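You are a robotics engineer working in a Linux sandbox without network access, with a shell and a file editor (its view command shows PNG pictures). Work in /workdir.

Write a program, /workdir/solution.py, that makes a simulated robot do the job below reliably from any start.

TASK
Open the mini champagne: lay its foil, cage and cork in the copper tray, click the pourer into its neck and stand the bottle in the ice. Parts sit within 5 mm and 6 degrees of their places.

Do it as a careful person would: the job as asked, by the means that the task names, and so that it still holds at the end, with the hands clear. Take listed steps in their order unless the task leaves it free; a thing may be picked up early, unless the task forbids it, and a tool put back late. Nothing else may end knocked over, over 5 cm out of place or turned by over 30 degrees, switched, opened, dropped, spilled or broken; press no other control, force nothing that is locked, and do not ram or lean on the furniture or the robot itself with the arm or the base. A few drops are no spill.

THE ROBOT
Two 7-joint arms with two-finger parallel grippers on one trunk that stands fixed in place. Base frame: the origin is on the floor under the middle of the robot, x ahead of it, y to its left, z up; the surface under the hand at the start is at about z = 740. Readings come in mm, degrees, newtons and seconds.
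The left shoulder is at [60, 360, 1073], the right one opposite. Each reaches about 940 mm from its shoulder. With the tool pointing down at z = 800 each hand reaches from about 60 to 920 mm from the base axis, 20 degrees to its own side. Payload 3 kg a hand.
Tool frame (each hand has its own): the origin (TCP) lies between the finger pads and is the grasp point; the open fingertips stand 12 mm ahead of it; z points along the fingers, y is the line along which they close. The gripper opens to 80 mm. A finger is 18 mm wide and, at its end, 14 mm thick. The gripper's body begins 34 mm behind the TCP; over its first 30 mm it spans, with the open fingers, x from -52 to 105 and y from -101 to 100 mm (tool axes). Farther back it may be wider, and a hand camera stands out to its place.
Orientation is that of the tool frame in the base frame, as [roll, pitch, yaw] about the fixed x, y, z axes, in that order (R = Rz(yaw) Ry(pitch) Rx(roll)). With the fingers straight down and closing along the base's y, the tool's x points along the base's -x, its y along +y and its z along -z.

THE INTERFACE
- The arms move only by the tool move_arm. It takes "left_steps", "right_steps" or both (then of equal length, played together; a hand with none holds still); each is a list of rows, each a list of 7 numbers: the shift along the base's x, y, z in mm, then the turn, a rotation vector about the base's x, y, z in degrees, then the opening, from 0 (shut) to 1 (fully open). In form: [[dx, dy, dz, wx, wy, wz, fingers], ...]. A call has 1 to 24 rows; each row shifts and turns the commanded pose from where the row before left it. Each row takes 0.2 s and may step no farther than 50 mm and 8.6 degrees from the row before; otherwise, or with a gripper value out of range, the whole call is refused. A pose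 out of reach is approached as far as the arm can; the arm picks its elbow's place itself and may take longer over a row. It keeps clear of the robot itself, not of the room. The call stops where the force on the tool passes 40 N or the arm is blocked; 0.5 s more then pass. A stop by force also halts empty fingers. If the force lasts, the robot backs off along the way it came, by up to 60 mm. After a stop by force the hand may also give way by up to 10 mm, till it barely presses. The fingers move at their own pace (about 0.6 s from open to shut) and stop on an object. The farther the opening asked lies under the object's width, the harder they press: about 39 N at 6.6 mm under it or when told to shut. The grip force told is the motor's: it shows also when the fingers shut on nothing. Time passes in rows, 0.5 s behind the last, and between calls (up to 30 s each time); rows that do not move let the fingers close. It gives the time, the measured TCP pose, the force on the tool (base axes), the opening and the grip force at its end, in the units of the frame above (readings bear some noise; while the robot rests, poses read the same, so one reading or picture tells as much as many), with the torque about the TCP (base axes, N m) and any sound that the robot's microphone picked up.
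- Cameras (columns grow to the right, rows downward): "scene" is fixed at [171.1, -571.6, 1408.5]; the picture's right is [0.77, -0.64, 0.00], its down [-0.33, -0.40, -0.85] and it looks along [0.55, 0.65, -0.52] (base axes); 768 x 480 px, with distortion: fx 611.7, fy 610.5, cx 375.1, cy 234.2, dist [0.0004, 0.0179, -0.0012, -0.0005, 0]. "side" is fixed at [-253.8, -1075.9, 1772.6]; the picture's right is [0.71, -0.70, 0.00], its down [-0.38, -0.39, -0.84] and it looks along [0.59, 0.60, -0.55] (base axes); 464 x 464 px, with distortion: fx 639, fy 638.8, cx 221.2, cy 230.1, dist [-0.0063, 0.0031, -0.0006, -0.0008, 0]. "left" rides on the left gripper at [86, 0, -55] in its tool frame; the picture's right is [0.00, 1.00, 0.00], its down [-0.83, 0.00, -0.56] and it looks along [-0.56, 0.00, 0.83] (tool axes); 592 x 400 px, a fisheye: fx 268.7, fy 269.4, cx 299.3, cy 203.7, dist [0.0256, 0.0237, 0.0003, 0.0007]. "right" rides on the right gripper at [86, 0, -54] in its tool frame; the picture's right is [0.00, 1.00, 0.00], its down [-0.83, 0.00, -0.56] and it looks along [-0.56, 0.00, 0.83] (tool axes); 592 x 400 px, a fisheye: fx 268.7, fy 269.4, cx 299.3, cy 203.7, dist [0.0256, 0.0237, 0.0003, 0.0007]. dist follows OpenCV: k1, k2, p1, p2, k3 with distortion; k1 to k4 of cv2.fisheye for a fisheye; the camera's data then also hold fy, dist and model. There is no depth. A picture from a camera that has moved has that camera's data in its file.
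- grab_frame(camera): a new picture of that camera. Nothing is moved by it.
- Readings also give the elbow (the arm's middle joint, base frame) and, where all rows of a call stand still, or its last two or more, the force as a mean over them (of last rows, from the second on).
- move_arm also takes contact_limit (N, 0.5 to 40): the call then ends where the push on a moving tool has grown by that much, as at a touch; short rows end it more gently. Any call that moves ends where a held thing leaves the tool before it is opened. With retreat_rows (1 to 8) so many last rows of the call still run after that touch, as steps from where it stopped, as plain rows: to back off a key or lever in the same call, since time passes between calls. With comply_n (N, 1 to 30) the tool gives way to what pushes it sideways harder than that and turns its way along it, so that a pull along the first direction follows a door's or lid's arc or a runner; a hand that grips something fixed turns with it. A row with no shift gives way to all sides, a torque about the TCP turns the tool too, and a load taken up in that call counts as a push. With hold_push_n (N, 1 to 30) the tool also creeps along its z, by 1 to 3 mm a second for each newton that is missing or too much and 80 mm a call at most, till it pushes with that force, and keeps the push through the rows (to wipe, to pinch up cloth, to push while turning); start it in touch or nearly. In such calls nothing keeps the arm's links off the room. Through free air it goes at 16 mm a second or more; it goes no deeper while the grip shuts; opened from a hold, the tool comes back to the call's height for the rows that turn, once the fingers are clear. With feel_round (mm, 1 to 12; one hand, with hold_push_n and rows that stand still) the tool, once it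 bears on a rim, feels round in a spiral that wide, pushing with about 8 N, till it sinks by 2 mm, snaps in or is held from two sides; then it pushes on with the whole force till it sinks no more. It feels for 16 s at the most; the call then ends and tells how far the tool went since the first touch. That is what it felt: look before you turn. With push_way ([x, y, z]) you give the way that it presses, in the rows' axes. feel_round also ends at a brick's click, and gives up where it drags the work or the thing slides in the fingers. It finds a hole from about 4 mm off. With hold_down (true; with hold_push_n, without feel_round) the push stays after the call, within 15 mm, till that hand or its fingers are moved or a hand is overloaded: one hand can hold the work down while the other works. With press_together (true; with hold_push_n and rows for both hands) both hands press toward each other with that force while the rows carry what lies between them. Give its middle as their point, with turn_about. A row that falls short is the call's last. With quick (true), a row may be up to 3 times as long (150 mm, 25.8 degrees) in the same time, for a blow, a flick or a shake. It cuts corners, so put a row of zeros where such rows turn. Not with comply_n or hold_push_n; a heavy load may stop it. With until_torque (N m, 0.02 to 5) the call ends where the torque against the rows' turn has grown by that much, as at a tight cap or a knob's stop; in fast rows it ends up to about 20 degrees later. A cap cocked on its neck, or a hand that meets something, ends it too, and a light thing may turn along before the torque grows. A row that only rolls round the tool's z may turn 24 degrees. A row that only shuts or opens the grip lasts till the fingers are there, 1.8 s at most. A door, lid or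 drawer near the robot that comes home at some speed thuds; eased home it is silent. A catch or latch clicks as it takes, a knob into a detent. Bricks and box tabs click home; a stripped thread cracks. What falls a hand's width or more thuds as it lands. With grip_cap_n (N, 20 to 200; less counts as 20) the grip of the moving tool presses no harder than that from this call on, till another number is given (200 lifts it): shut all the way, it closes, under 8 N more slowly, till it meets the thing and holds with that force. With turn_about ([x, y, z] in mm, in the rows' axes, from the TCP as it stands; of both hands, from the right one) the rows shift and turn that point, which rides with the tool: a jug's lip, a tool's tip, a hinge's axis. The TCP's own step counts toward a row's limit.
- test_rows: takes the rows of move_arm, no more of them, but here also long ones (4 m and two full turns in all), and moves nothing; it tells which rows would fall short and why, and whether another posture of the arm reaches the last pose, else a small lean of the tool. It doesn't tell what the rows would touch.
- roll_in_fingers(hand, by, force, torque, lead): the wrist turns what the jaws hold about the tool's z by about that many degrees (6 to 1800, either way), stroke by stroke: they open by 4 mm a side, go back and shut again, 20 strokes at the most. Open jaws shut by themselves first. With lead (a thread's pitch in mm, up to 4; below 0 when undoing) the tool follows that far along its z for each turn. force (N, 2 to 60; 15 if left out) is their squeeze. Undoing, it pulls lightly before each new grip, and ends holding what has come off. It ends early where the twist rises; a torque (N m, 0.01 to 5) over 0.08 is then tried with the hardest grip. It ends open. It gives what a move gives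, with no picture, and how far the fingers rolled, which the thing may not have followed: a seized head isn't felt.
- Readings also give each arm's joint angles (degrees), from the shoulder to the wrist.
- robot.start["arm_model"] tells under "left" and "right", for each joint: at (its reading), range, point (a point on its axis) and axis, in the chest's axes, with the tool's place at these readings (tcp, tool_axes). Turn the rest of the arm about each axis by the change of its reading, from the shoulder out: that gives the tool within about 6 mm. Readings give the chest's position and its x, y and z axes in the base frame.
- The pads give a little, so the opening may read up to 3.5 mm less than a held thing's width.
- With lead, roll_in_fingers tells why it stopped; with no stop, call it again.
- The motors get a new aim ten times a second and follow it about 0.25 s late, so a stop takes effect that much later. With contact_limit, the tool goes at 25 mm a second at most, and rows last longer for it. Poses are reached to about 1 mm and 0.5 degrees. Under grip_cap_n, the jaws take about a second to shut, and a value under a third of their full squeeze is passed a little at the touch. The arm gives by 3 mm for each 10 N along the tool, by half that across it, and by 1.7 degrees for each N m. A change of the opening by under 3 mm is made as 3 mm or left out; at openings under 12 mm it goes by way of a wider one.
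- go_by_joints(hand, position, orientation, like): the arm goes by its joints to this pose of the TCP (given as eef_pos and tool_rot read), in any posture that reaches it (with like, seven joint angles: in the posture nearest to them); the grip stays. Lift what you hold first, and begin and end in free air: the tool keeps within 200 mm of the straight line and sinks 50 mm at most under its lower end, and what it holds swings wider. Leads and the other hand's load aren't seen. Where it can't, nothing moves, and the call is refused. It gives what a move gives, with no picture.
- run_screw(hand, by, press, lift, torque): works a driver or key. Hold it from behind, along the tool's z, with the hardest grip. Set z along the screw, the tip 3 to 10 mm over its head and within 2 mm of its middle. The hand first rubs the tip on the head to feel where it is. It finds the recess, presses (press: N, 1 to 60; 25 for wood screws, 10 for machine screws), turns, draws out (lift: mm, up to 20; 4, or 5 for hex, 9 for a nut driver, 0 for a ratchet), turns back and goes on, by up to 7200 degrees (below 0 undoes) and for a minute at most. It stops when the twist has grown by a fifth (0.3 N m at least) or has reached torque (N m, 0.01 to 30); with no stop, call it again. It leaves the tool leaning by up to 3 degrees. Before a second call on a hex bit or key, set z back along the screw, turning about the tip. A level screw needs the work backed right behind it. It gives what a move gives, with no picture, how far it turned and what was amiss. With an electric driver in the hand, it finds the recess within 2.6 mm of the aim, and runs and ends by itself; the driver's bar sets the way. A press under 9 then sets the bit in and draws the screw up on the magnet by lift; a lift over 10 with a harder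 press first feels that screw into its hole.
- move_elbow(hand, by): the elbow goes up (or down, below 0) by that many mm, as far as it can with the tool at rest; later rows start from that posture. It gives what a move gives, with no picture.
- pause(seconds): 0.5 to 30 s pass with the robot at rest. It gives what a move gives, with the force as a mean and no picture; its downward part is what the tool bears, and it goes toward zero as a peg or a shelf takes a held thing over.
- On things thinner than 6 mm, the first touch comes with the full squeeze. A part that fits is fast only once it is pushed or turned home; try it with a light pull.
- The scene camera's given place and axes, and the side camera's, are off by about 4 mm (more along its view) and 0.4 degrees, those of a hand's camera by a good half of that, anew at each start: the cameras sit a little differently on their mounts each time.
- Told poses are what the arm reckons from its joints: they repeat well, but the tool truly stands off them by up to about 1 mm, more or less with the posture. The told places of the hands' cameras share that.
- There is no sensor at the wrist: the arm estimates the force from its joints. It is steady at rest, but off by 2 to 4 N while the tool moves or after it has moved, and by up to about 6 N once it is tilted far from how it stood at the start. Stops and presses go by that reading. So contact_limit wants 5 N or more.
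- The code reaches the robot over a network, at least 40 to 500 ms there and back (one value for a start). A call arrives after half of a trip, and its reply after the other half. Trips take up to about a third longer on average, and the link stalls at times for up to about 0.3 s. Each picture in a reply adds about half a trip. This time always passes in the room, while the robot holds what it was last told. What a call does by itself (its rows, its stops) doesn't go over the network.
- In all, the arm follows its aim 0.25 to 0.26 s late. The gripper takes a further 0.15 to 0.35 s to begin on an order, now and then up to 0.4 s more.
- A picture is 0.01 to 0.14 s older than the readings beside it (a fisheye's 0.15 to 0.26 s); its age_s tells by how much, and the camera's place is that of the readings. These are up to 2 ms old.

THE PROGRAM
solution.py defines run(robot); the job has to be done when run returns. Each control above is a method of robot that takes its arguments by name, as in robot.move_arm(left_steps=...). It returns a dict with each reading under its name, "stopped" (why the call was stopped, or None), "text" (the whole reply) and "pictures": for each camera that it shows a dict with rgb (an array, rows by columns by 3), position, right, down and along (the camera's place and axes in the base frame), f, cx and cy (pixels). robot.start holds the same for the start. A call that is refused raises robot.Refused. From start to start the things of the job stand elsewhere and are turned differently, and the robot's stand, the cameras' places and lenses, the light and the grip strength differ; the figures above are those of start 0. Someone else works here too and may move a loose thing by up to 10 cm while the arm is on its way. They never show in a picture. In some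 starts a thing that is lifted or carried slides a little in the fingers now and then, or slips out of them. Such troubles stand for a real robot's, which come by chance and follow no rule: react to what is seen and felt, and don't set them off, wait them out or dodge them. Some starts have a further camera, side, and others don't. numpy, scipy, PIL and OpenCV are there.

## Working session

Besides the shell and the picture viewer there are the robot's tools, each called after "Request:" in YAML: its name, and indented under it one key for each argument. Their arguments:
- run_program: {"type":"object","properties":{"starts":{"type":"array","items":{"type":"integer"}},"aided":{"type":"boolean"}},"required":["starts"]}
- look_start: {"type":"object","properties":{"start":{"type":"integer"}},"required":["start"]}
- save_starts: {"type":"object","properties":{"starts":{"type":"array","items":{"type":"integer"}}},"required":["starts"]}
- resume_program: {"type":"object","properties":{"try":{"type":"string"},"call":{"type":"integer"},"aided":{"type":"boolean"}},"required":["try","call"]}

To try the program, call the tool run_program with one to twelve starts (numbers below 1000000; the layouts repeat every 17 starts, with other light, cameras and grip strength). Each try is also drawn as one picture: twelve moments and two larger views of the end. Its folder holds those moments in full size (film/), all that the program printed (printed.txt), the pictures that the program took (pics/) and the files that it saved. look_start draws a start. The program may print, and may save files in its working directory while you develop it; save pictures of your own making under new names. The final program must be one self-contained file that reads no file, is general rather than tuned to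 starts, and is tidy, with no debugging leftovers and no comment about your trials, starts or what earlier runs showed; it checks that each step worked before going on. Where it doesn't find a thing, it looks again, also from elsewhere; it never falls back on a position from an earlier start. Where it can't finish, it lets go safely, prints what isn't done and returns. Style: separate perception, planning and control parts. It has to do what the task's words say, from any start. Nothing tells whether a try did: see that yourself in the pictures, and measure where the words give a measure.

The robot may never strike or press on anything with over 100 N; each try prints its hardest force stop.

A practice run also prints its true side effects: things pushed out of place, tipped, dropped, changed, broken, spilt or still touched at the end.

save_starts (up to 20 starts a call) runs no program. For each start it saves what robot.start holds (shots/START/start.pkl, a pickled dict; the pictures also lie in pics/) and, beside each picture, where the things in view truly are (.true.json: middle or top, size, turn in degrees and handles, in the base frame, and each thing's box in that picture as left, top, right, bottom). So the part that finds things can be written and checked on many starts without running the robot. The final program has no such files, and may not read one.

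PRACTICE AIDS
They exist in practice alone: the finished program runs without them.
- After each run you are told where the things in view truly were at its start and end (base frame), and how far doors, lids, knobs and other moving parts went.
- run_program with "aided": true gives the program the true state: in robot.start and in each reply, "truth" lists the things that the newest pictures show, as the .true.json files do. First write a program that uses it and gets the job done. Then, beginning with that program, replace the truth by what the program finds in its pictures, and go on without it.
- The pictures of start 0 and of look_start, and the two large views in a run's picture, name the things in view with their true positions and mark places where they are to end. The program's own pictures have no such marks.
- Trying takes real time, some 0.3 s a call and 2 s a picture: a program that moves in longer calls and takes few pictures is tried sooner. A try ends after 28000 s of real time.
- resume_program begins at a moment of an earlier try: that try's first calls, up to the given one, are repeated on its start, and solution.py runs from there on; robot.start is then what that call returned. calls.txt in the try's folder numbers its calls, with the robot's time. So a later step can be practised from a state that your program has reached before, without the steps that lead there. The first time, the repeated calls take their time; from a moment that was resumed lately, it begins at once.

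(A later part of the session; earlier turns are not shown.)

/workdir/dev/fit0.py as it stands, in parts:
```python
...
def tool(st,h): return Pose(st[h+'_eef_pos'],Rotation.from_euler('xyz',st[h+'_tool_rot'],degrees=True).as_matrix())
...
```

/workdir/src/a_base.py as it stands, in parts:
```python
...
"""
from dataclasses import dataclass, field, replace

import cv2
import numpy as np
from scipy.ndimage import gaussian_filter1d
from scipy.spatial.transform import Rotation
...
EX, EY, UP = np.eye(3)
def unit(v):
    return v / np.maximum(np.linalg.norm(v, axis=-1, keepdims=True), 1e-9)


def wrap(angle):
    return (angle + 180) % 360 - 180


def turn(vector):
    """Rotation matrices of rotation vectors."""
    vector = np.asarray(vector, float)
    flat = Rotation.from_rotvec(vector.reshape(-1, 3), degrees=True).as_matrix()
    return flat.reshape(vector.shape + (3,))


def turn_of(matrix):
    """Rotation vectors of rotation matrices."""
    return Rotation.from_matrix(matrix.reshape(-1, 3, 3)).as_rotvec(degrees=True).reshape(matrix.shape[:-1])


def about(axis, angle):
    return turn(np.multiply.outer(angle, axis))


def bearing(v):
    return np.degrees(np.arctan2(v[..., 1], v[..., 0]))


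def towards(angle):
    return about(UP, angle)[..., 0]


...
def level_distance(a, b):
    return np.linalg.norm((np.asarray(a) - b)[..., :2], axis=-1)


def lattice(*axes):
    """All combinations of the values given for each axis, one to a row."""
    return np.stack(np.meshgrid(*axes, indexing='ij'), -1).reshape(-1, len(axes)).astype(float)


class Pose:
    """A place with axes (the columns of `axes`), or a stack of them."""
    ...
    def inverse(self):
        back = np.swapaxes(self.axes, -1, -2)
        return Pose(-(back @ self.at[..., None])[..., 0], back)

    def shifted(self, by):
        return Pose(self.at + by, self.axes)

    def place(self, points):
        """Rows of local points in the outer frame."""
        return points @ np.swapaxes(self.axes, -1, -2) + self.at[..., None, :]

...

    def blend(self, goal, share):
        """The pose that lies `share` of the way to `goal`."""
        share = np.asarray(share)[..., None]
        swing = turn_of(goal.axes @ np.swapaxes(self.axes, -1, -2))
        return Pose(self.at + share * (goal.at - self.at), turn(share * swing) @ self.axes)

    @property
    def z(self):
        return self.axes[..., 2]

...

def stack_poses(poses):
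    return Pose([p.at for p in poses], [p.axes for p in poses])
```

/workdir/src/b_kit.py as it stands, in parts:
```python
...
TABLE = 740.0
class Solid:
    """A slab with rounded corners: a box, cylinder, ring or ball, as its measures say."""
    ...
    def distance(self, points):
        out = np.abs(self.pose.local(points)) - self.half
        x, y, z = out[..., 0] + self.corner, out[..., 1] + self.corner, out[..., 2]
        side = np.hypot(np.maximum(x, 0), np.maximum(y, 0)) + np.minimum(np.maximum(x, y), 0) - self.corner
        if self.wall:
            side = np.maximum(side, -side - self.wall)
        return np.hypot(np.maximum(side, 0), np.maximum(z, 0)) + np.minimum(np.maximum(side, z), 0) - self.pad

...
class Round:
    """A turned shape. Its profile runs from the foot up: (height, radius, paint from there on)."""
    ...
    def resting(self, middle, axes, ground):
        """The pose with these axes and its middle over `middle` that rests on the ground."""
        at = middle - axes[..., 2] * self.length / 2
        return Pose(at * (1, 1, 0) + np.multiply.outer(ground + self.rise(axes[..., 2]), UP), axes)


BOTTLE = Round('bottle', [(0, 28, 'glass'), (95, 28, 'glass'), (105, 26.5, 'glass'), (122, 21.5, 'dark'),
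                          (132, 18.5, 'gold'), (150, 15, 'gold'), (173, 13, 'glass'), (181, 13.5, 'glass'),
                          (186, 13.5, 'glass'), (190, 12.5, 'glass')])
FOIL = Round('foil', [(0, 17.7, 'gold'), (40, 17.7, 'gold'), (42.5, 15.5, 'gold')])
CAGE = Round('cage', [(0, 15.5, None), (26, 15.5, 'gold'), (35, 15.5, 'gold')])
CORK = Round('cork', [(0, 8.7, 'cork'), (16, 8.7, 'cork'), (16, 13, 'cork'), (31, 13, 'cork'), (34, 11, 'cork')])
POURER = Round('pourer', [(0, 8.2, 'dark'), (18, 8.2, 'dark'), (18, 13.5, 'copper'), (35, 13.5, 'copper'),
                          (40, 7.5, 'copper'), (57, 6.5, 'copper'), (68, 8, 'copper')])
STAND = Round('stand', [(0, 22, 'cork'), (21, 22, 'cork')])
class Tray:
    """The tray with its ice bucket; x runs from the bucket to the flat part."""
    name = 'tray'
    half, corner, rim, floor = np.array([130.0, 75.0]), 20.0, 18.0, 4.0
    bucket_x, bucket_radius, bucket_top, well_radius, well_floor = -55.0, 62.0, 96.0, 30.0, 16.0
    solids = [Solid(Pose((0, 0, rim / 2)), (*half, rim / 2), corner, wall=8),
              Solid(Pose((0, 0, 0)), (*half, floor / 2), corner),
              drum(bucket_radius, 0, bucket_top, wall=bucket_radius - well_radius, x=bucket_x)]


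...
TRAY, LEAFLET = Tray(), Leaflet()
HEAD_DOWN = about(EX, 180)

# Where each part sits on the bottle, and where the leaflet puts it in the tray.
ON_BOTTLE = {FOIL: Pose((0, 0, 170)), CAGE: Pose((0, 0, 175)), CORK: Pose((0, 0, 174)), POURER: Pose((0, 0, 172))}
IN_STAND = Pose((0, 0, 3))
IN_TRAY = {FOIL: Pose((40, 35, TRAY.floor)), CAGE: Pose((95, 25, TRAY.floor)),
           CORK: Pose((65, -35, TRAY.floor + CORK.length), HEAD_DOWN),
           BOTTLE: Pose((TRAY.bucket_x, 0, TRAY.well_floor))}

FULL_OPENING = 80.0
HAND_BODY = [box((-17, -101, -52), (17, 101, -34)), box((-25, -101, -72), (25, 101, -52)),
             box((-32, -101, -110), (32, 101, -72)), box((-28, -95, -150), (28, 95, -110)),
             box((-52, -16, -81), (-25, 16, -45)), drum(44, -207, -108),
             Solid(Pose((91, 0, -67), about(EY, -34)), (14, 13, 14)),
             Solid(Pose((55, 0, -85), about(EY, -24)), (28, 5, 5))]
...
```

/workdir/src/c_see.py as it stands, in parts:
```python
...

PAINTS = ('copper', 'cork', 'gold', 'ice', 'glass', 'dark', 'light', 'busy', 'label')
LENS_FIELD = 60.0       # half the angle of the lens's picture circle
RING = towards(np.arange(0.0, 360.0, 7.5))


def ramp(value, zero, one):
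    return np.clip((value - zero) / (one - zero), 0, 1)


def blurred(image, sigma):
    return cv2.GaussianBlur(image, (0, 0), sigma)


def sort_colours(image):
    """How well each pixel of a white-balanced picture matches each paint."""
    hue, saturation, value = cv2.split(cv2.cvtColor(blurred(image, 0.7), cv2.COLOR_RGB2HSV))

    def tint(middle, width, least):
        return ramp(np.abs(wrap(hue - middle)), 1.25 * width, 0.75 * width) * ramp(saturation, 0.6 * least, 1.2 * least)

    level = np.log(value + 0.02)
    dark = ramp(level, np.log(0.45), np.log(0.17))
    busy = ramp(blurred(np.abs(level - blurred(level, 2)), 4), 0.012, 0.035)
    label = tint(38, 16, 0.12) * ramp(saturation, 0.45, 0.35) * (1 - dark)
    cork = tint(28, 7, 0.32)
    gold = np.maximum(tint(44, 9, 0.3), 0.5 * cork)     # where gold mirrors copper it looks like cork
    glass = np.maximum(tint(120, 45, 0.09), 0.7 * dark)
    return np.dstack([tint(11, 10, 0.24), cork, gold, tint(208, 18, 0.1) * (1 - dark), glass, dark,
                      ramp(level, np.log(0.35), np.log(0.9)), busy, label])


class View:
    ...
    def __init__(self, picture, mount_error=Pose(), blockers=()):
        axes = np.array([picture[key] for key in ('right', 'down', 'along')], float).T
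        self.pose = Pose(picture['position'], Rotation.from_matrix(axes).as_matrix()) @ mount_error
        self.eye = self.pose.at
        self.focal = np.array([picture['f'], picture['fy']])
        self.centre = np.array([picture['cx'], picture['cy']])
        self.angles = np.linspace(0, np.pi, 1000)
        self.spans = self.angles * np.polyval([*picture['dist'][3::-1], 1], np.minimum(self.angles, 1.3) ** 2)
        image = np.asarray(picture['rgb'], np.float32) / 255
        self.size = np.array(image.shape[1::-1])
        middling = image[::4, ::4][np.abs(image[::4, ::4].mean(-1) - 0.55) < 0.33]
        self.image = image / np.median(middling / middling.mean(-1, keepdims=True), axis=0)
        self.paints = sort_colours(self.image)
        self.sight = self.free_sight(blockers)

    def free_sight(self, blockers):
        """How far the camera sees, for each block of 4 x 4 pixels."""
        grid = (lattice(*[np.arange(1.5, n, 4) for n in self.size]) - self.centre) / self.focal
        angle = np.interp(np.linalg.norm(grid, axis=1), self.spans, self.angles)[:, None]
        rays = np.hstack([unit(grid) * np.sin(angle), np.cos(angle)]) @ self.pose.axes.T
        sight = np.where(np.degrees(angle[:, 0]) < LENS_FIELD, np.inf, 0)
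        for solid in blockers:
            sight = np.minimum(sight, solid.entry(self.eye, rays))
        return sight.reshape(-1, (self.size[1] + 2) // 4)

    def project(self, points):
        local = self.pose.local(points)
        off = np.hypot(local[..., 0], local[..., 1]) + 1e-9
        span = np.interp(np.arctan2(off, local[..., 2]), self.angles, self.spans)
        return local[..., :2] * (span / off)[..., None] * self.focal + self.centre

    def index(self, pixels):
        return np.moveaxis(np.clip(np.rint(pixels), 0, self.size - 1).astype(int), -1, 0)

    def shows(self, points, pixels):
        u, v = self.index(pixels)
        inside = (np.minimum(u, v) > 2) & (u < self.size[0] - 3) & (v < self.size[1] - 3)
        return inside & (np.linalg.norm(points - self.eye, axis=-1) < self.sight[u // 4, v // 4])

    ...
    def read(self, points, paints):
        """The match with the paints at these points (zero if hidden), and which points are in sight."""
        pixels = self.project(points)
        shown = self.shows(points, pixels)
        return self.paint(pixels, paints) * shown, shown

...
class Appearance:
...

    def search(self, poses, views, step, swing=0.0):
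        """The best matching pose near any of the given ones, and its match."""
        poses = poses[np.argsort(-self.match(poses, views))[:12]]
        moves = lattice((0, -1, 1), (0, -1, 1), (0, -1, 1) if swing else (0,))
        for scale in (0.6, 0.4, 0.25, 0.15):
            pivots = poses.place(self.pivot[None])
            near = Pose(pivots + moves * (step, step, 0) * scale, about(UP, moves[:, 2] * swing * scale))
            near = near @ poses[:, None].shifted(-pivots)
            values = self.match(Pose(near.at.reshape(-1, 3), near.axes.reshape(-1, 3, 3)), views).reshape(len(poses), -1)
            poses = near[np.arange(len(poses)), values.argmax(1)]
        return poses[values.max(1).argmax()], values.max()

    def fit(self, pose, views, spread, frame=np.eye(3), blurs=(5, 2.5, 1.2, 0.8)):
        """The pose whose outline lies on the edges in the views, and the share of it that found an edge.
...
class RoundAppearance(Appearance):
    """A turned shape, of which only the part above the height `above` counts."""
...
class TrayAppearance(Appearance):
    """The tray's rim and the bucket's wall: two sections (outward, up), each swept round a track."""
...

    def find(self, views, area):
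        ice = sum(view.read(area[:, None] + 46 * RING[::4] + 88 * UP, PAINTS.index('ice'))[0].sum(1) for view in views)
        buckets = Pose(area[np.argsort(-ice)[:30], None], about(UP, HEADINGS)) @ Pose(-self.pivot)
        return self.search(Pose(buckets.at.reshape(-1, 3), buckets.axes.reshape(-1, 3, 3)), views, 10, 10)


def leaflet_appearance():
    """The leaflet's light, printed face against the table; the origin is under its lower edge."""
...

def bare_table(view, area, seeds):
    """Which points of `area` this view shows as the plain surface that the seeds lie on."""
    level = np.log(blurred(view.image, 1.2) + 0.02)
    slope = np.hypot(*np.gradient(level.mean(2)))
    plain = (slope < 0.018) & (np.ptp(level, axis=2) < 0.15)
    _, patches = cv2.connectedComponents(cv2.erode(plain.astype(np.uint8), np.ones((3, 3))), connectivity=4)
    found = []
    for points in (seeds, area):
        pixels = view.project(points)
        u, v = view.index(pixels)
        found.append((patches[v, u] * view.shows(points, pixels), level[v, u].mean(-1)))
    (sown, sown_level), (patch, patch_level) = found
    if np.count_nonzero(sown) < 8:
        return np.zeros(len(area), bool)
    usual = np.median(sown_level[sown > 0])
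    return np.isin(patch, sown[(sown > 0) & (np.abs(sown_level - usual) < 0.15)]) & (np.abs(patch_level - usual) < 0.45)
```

View /workdir/view/a.png

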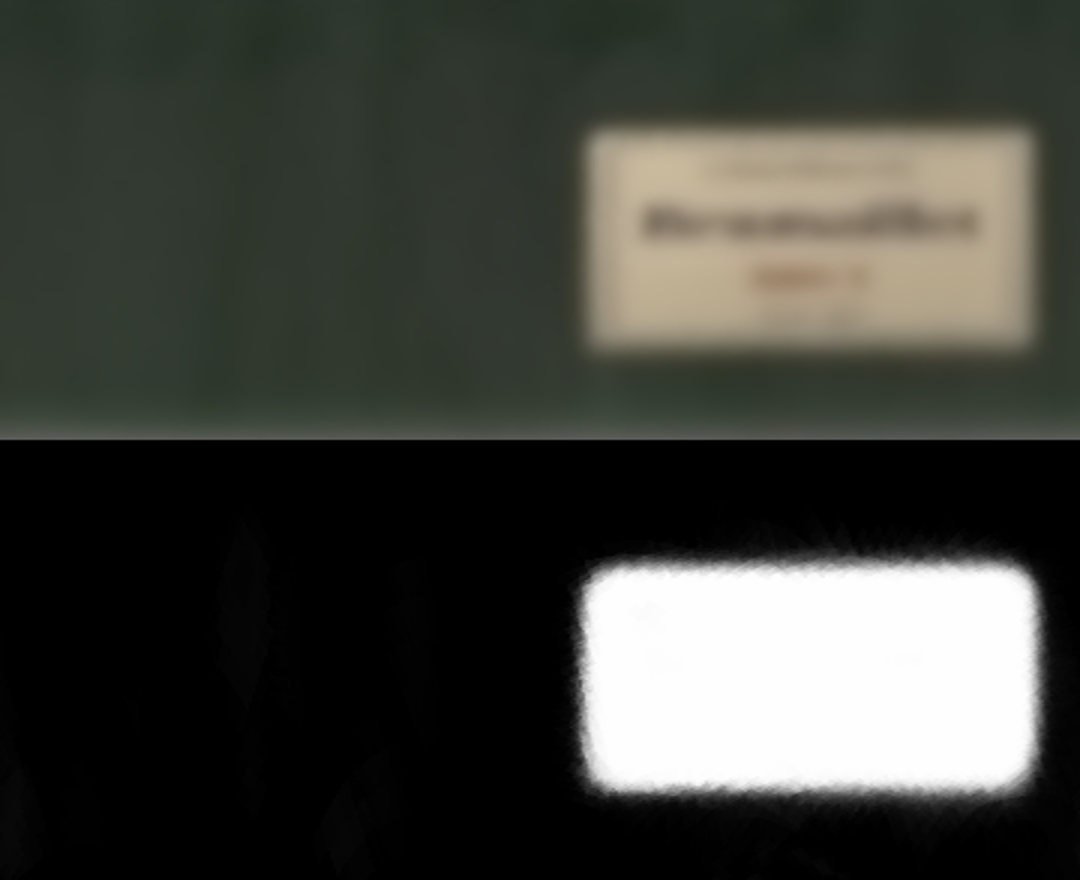

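```bash
cd /workdir && python3 - <<'EOF'
p='src/a_base.py'
s=open(p).read()
s=s.replace('''from dataclasses import dataclass, field, replace
''','''from copy import copy
from dataclasses import dataclass, replace
from functools import cache
''')
s=s.replace("from scipy.ndimage import gaussian_filter1d","from scipy.ndimage import binary_closing, distance_transform_edt, gaussian_filter1d")
s=s.replace('''    def blend(self, goal, share):
        """The pose that lies `share` of the way to `goal`."""
        share = np.asarray(share)[..., None]
        swing = turn_of(goal.axes @ np.swapaxes(self.axes, -1, -2))
        return Pose(self.at + share * (goal.at - self.at), turn(share * swing) @ self.axes)
''','''    def step_to(self, goal):
        """The shift and the rotation vector that lead to `goal`."""
        return goal.at - self.at, turn_of(goal.axes @ np.swapaxes(self.axes, -1, -2))

    def near(self, other, shift, angle):
        return all(np.linalg.norm(step) < limit for step, limit in zip(self.step_to(other), (shift, angle)))

    def flat(self):
        return Pose(self.at.reshape(-1, 3), self.axes.reshape(-1, 3, 3))
''')
s=s.replace('''def stack_poses(poses):
    return Pose([p.at for p in poses], [p.axes for p in poses])
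''','''def join(poses):
    """One stack of all these poses and stacks."""
    stacks = [pose.flat() for pose in poses]
    return Pose(np.concatenate([s.at for s in stacks]), np.concatenate([s.axes for s in stacks]))
''')
open(p,'w').write(s)

p='src/b_kit.py'
s=open(p).read()
s=s.replace('''FOIL = Round('foil', [(0, 17.7, 'gold'), (40''','''FOIL = Round('foil', [(0, 17.7, 'red'), (3, 17.7, 'gold'), (40''')
s=s.replace('''# Where each part sits on the bottle, and where the leaflet puts it in the tray.
ON_BOTTLE = {FOIL: Pose((0, 0, 170)), CAGE: Pose((0, 0, 175)), CORK: Pose((0, 0, 174)), POURER: Pose((0, 0, 172))}
IN_STAND = Pose((0, 0, 3))
''','''# How high each part sits on its base, and where the leaflet puts each thing in the tray.
SEATS = {(FOIL, BOTTLE): 170, (CAGE, BOTTLE): 175, (CORK, BOTTLE): 174, (POURER, BOTTLE): 172, (POURER, STAND): 3}
''')
s=s.replace('''FULL_OPENING = 80.0
''','''LABEL_BEARING, LABEL_SPAN, LABEL_HEIGHTS = -90.0, 150.0, (32, 44, 56, 68)


@cache
def dressed(base, parts):
    """The outer shape of a thing with these parts on it."""
    if not parts:
        return base
    layers = [(base, 0)] + [(part, SEATS[part, base]) for part in parts]
    bands = [(h0 + seat, h1 + seat, r0, r1, paint) for shape, seat in layers
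             for h0, h1, r0, r1, paint in zip(shape.heights, shape.heights[1:], shape.radii, shape.radii[1:], shape.paints)
             if h1 > h0 and paint]
    levels, profile = np.unique([band[:2] for band in bands]), []
    for span in zip(levels, levels[1:]):
        radii, paint = max(((np.interp(span, band[:2], band[2:4]), band[4]) for band in bands if band[0] < np.mean(span) < band[1]),
                           key=lambda layer: layer[0].sum())
        if profile and abs(profile[-1][1] - radii[0]) < 0.01:
            profile.pop()
        elif profile and profile[-1][1] < radii[0]:
            profile[-1] = (*profile[-1][:2], paint)
        profile += [(span[0], radii[0], paint), (span[1], radii[1], paint)]
    return Round(base.name, profile)


FULL_OPENING = 80.0
CAMERA = Pose((86, 0, -55), about(EY, -34))
''')
s=s.replace("Solid(Pose((91, 0, -67), about(EY, -34)), (14, 13, 14))","Solid(Pose((91, 0, -67), CAMERA.axes), (14, 13, 14))")
open(p,'w').write(s)

p='src/c_see.py'
s=open(p).read()
s=s.replace("PAINTS = ('copper', 'cork', 'gold', 'ice',","PAINTS = ('copper', 'cork', 'gold', 'red', 'ice',")
s=s.replace("cork, gold, tint(208","cork, gold, tint(356, 10, 0.45), tint(208")
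s=s.replace('''        self.sight = self.free_sight(blockers)

    def free_sight(self, blockers):
        """How far the camera sees, for each block of 4 x 4 pixels."""
        grid = (lattice(*[np.arange(1.5, n, 4) for n in self.size]) - self.centre) / self.focal
        angle = np.interp(np.linalg.norm(grid, axis=1), self.spans, self.angles)[:, None]
        rays = np.hstack([unit(grid) * np.sin(angle), np.cos(angle)]) @ self.pose.axes.T
        sight = np.where(np.degrees(angle[:, 0]) < LENS_FIELD, np.inf, 0)
        for solid in blockers:
            sight = np.minimum(sight, solid.entry(self.eye, rays))
        return sight.reshape(-1, (self.size[1] + 2) // 4)
''','''        # One ray for each block of 4 x 4 pixels, and how far the camera sees along it.
        blocks = (np.dstack(np.meshgrid(*[np.arange(1.5, n + 1, 4) for n in self.size], indexing='ij')) - self.centre) / self.focal
        angle = np.interp(np.linalg.norm(blocks, axis=-1, keepdims=True), self.spans, self.angles)
        self.rays = np.dstack([unit(blocks) * np.sin(angle), np.cos(angle)]) @ self.pose.axes.T
        self.sight = np.where(np.degrees(angle[..., 0]) < LENS_FIELD, np.inf, 0)
        self.sight = self.behind(blockers).sight

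    def behind(self, solids, blank=False):
        """This view with more solids in the way; with `blank`, their pixels show nothing at any distance."""
        view = copy(self)
        view.sight = self.sight.copy()
        for solid in solids:
            way, size = solid.pose.at - self.eye, np.linalg.norm(solid.half) + solid.pad
            aimed = (self.rays @ way > np.sqrt(max(way @ way - size * size, 0))) | (way @ way < size * size)
            entry = solid.entry(self.eye, self.rays[aimed])
            view.sight[aimed] = np.minimum(view.sight[aimed], np.where(blank & np.isfinite(entry), 0, entry))
        return view
''')
s=s.replace('''    def search(self, poses, views, step, swing=0.0):''','''    def share_shown(self, pose, view):
        points, paints, wanted = self.probes(pose[None], view.eye)
        return view.read(points, paints)[1][0, wanted > 0].mean()

    def search(self, poses, views, step, swing=0.0):''')
s=s.replace("self.match(Pose(near.at.reshape(-1, 3), near.axes.reshape(-1, 3, 3)), views)","self.match(near.flat(), views)")
s=s.replace('''    def find(self, views, area):
        ice = sum(view.read(area[:, None] + 46 * RING[::4] + 88 * UP, PAINTS.index('ice'))[0].sum(1) for view in views)
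        buckets = Pose(area[np.argsort(-ice)[:30], None], about(UP, HEADINGS)) @ Pose(-self.pivot)
        return self.search(Pose(buckets.at.reshape(-1, 3), buckets.axes.reshape(-1, 3, 3)), views, 10, 10)
''','''    def guesses(self, views):
        ice = sum(view.read(AREA[:, None] + 46 * RING[::4] + 88 * UP, PAINTS.index('ice'))[0].sum(1) for view in views)
        return (Pose(AREA[np.argsort(-ice)[:30], None], about(UP, HEADINGS)) @ Pose(-self.pivot)).flat()
''')
s=s.replace('''RING = towards(np.arange(0.0, 360.0, 7.5))
''','''RING = towards(np.arange(0.0, 360.0, 7.5))
HEADINGS = np.arange(0.0, 360.0, 10.0)
CELL = 10.0
AREA_X, AREA_Y = np.arange(150, 1100, CELL), np.arange(-700, 550, CELL)
AREA = lattice(AREA_X, AREA_Y, [TABLE])      # the part of the table's plane that the arms could reach
''')
i=s.index('def bare_table')
s=s[:i]+'''@cache
def appearance_of(shape, above=0.0):
    return TrayAppearance() if shape is TRAY else leaflet_appearance() if shape is LEAFLET else RoundAppearance(shape, above)


def plain_surface(view, seeds):
    """For each point of AREA: 1 if the view shows the plain surface that the seeds lie on, -1 if not, 0 if hidden."""
    level = np.log(blurred(view.image, 1.2) + 0.02)
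    plain = (np.hypot(*np.gradient(level.mean(2))) < 0.02) & (np.ptp(level, axis=2) < 0.16)
    _, patches = cv2.connectedComponents(cv2.erode(plain.astype(np.uint8), np.ones((3, 3))), connectivity=4)
    points = np.vstack([seeds, AREA])
    pixels = view.project(points)
    shown, (u, v) = view.shows(points, pixels), view.index(pixels)
    patch, level = patches[v, u] * shown, level[v, u].mean(-1)
    sown = np.flatnonzero(patch[:len(seeds)])
    if len(sown) < 8:
        return np.zeros(len(AREA))
    unusual = np.abs(level - np.median(level[sown]))
    same = np.isin(patch, patch[sown][unusual[sown] < 0.15]) & (unusual < 0.45)
    return np.where(same, 1, -1 * shown)[len(seeds):]


def label_evidence(pose, view):
    """For each degree round the bottle: above zero where the view shows the label, below where it shows glass."""
    normals = towards(np.arange(360.0))
    points = pose.place((BOTTLE.radius * normals[:, None] + np.outer(LABEL_HEIGHTS, UP)).reshape(-1, 3))
    label, shown = (a.reshape(360, -1) for a in view.read(points, PAINTS.index('label')))
    eye = pose.local(view.eye)
    face_on = ramp(normals @ unit(eye * (1, 1, 0)) - BOTTLE.radius / np.hypot(*eye[:2]), 0.25, 0.7)
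    return face_on * np.sum(2 * label - shown, 1) * np.hypot(*eye[:2]) / np.linalg.norm(eye) ** 2


def resting_poses(shape, middles, ground):
    """The ways in which a loose part may rest with its middle over these points: a stack for each way."""
    lying = about(UP, HEADINGS[::2]) @ about(EY, 90)
    return [shape.resting(middles[:, None], axes, ground[:, None]).flat() for axes in (np.eye(3)[None], HEAD_DOWN[None], lying)]


class Scene:
    """What is known of the things and of the table."""
    FOUND = 0.45    # the least match at which a thing counts as seen

    def __init__(self):
        self.poses = {}     # of the things that stand by themselves
        self.bases = {FOIL: BOTTLE, CAGE: BOTTLE, CORK: BOTTLE, POURER: STAND}
        self.sightings = {}
        self.label = np.zeros(360)
        self.bare = np.zeros(len(AREA))

    def whole(self, thing):
        return self.bases.get(thing, thing)

    def pose(self, thing):
        base = self.whole(thing)
        return self.poses[base] @ Pose(UP * SEATS.get((thing, base), 0))

    def shape(self, thing):
        return dressed(thing, tuple(part for part, base in self.bases.items() if base is thing))

    def solids(self, *without):
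        things = [t for t in (*self.poses, *self.bases) if self.whole(t) in self.poses and not {t, self.whole(t)} & {*without}]
        return [solid.moved(self.pose(thing)) for thing in things for solid in thing.solids]

    def put(self, thing, pose):
        """Notes that a thing has come to stand somewhere else."""
        self.take(thing)
        self.poses[thing] = pose

    def take(self, thing):
        self.sightings.pop(self.whole(thing), None)
        self.bases.pop(thing, None)
        self.poses.pop(thing, None)

    def ground(self, points):
        """The height of what a part would rest on at these points."""
        local = self.poses[TRAY].local(points)
        in_tray = np.all(np.abs(local[:, :2]) < TRAY.half, axis=1)
        return TABLE + np.where(level_distance(local, (TRAY.bucket_x, 0, 0)) < TRAY.bucket_radius - 8, TRAY.ice, TRAY.floor * in_tray)

    def room(self):
        """For each point of AREA: how far it is from the table's edge and from anything on the table."""
        bare = binary_closing(self.bare.reshape(len(AREA_X), -1) > 0, iterations=1).ravel()
        room = distance_transform_edt(bare.reshape(len(AREA_X), -1)).ravel() * CELL
        for solid in self.solids():
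            room = np.minimum(room, solid.distance(AREA + 10 * UP))
        return room

    def map_table(self, view):
        tray = appearance_of(TRAY)
        seeds = self.poses[TRAY].place(tray.track + 30 * tray.normals)
        self.bare += plain_surface(view.behind(self.solids()), seeds)
        for thing, pose in self.poses.items():
            footprint = np.min([solid.distance(pose.local(AREA)) for solid in thing.solids], axis=0)
            self.bare[footprint < 18] = 1

    def in_sight(self, thing, view):
        view = view.behind(self.solids(thing))
        return appearance_of(self.shape(thing)).share_shown(self.poses[thing], view) > 0.55

    def refine(self, thing, pose, views, above=0.0):
        if thing in (TRAY, LEAFLET):
            spread = (4, 4, 0.7, 0.1, 0.1, 2)
        elif thing in (BOTTLE, STAND):
            spread = (4, 4, 0.7, 0.4, 0.4, 0.001)
        else:
            spread = (4, 4, 0.7, 0.5, 0.5, 0.001) if abs(pose.z[2]) > 0.7 else (4, 4, 0.7, 0.001, 8, 8)
        frame = np.eye(3) if abs(pose.z[2]) > 0.7 else about(UP, bearing(pose.z))
        return appearance_of(self.shape(thing), above).fit(pose, views, spread, frame)

    def confirm(self, thing, view):
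        """Measures a thing at about its known place. False if it is not there."""
        appearance, known = appearance_of(self.shape(thing)), self.poses[thing]
        view = view.behind(self.solids(thing))
        if abs(known.z[2]) > 0.9:
            known = Pose(known.at, turn(np.degrees(np.cross(known.z, UP * np.sign(known.z[2])))) @ known.axes)
        swing = 4 if thing in (TRAY, LEAFLET) else 20 if abs(known.z[2]) < 0.7 else 0
        pose, match = appearance.search(known.shifted(lattice(*[(0, -5, 5, -10, 10)] * 2, [0])), [view], 5, swing)
        if match < self.FOUND:
            return False
        pose, _ = self.refine(thing, pose, [view])
        earlier = self.sightings.get(thing, [])[-2:] if pose.near(known, 5, 12) else []
        if earlier:
            pose, _ = self.refine(thing, known, earlier + [view])
        self.note(thing, pose, earlier + [view])
        return True

    def note(self, thing, pose, views):
        known = self.poses.get(thing)
        moved = known is None or not pose.near(known, 6, 5)
        if thing is TRAY and known is not None and moved:
            for other in [t for t in IN_TRAY if t in self.poses and self.ground(self.poses[t].at[None])[0] > TABLE]:
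                self.put(other, pose @ known.inverse() @ self.poses[other])
        if thing is BOTTLE:
            self.label = self.label * (not moved) + sum(label_evidence(pose, view) for view in views[-1 if not moved else 0:])
            stripe = ramp(np.abs(wrap(np.arange(360) - LABEL_BEARING)), LABEL_SPAN / 2 + 2, LABEL_SPAN / 2 - 2)
            score = np.array([self.label @ np.roll(stripe, shift) for shift in range(360)])
            best = towards(np.arange(360.0)[score > score.max() - 0.01 * np.ptp(score) - 1e-9])
            shift = int(np.rint(bearing(best.sum(0))))
            pose, self.label = pose @ Pose(axes=about(UP, shift)), np.roll(self.label, -shift)
        self.poses[thing], self.sightings[thing] = pose, views

    def find(self, thing, views):
        """Looks for a thing anywhere in the views. False if it is not seen."""
        appearance = appearance_of(self.shape(thing))
        clear = [view.behind(self.solids(thing, TRAY), blank=True).behind(self.solids(thing)) for view in views]
        if thing is TRAY:
            ways = [(appearance.guesses(views), 10)]
        elif thing is LEAFLET:
            around = AREA[::2][np.abs(level_distance(AREA[::2], self.poses[TRAY].at) - 205) < 125]
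            around = around[np.rint(around[:, 0] / CELL) % 2 == 0]
            facing = bearing(around - self.poses[TRAY].at)[:, None] - 90 + np.arange(-60, 61, 8)
            ways = [(Pose(around[:, None], about(UP, facing)).flat(), 8)]
        elif thing in (BOTTLE, STAND):
            ways = [(Pose(AREA), 0)]
        else:
            middles = (AREA[:, None] + lattice(*[(0, CELL / 2)] * 2, [0])).reshape(-1, 3)
            ground = self.ground(middles)
            probes = middles[:, None] + (ground[:, None] - TABLE + np.array([14, 30]))[..., None] * UP
            paint = PAINTS.index(thing.paints[-1])
            likely = np.argsort(-sum(view.read(probes, paint)[0].max(1) for view in clear))[:600]
            ways = list(zip(resting_poses(thing, middles[likely], ground[likely]), (0, 0, 20)))
        found = []
        for guesses, swing in ways:
            pose, match = appearance.search(guesses, clear, 22 if thing is LEAFLET else CELL, swing)
            if match > self.FOUND:
                pose, support = self.refine(thing, pose, clear)
                found += [(support + appearance.match(pose[None], clear)[0], pose)] * (support > 0.4)
        if found:
            self.note(thing, max(found, key=lambda way: way[0])[1], [view.behind(self.solids(thing)) for view in views])
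        return bool(found)

    def in_hand(self, shape, held, tool, view):
        """The pose in the tool's frame at which the view shows a held thing, or None."""
        appearance = appearance_of(shape)
        slides = lattice(np.arange(-6, 7, 3), np.arange(-12, 13, 3), np.arange(-30, 31, 7.5))
        guesses = tool @ Pose(np.outer(slides[:, 0], EX) + np.outer(slides[:, 1], UP), about(EY, slides[:, 2])) @ held
        match = appearance.match(guesses, [view])
        if match.max() < self.FOUND:
            return None
        guess = guesses[np.argmax(match - 0.1 * np.linalg.norm(slides / (12, 12, 30), axis=1))]
        return tool.inverse() @ appearance.fit(guess, [view], (3, 0.7, 3, 0.7, 3, 0.7), tool.axes)[0]
'''
open(p,'w').write(s)
p='src/b_kit.py'
s=open(p).read()
s=s.replace("bucket_x, bucket_radius, bucket_top, well_radius, well_floor = -55.0, 62.0, 96.0, 30.0, 16.0","bucket_x, bucket_radius, bucket_top = -55.0, 62.0, 96.0\n    ice, well_radius, well_floor = 88.0, 30.0, 16.0")
open(p,'w').write(s)
EOF
grep -n "stack_poses\|blend\|HEADINGS =" src/*.py
```

```text
src/c_see.py:8:HEADINGS = np.arange(0.0, 360.0, 10.0)
src/d_plan.py:9:HEADINGS = np.arange(0.0, 360.0, 10.0)
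src/d_plan.py:222:        tools = stack_poses(path)
src/d_plan.py:270:            middle = self.arm.approach((first + last) / 2, Pose(tools[0].blend(tools[1], 0.5).at + 30 * UP,
```

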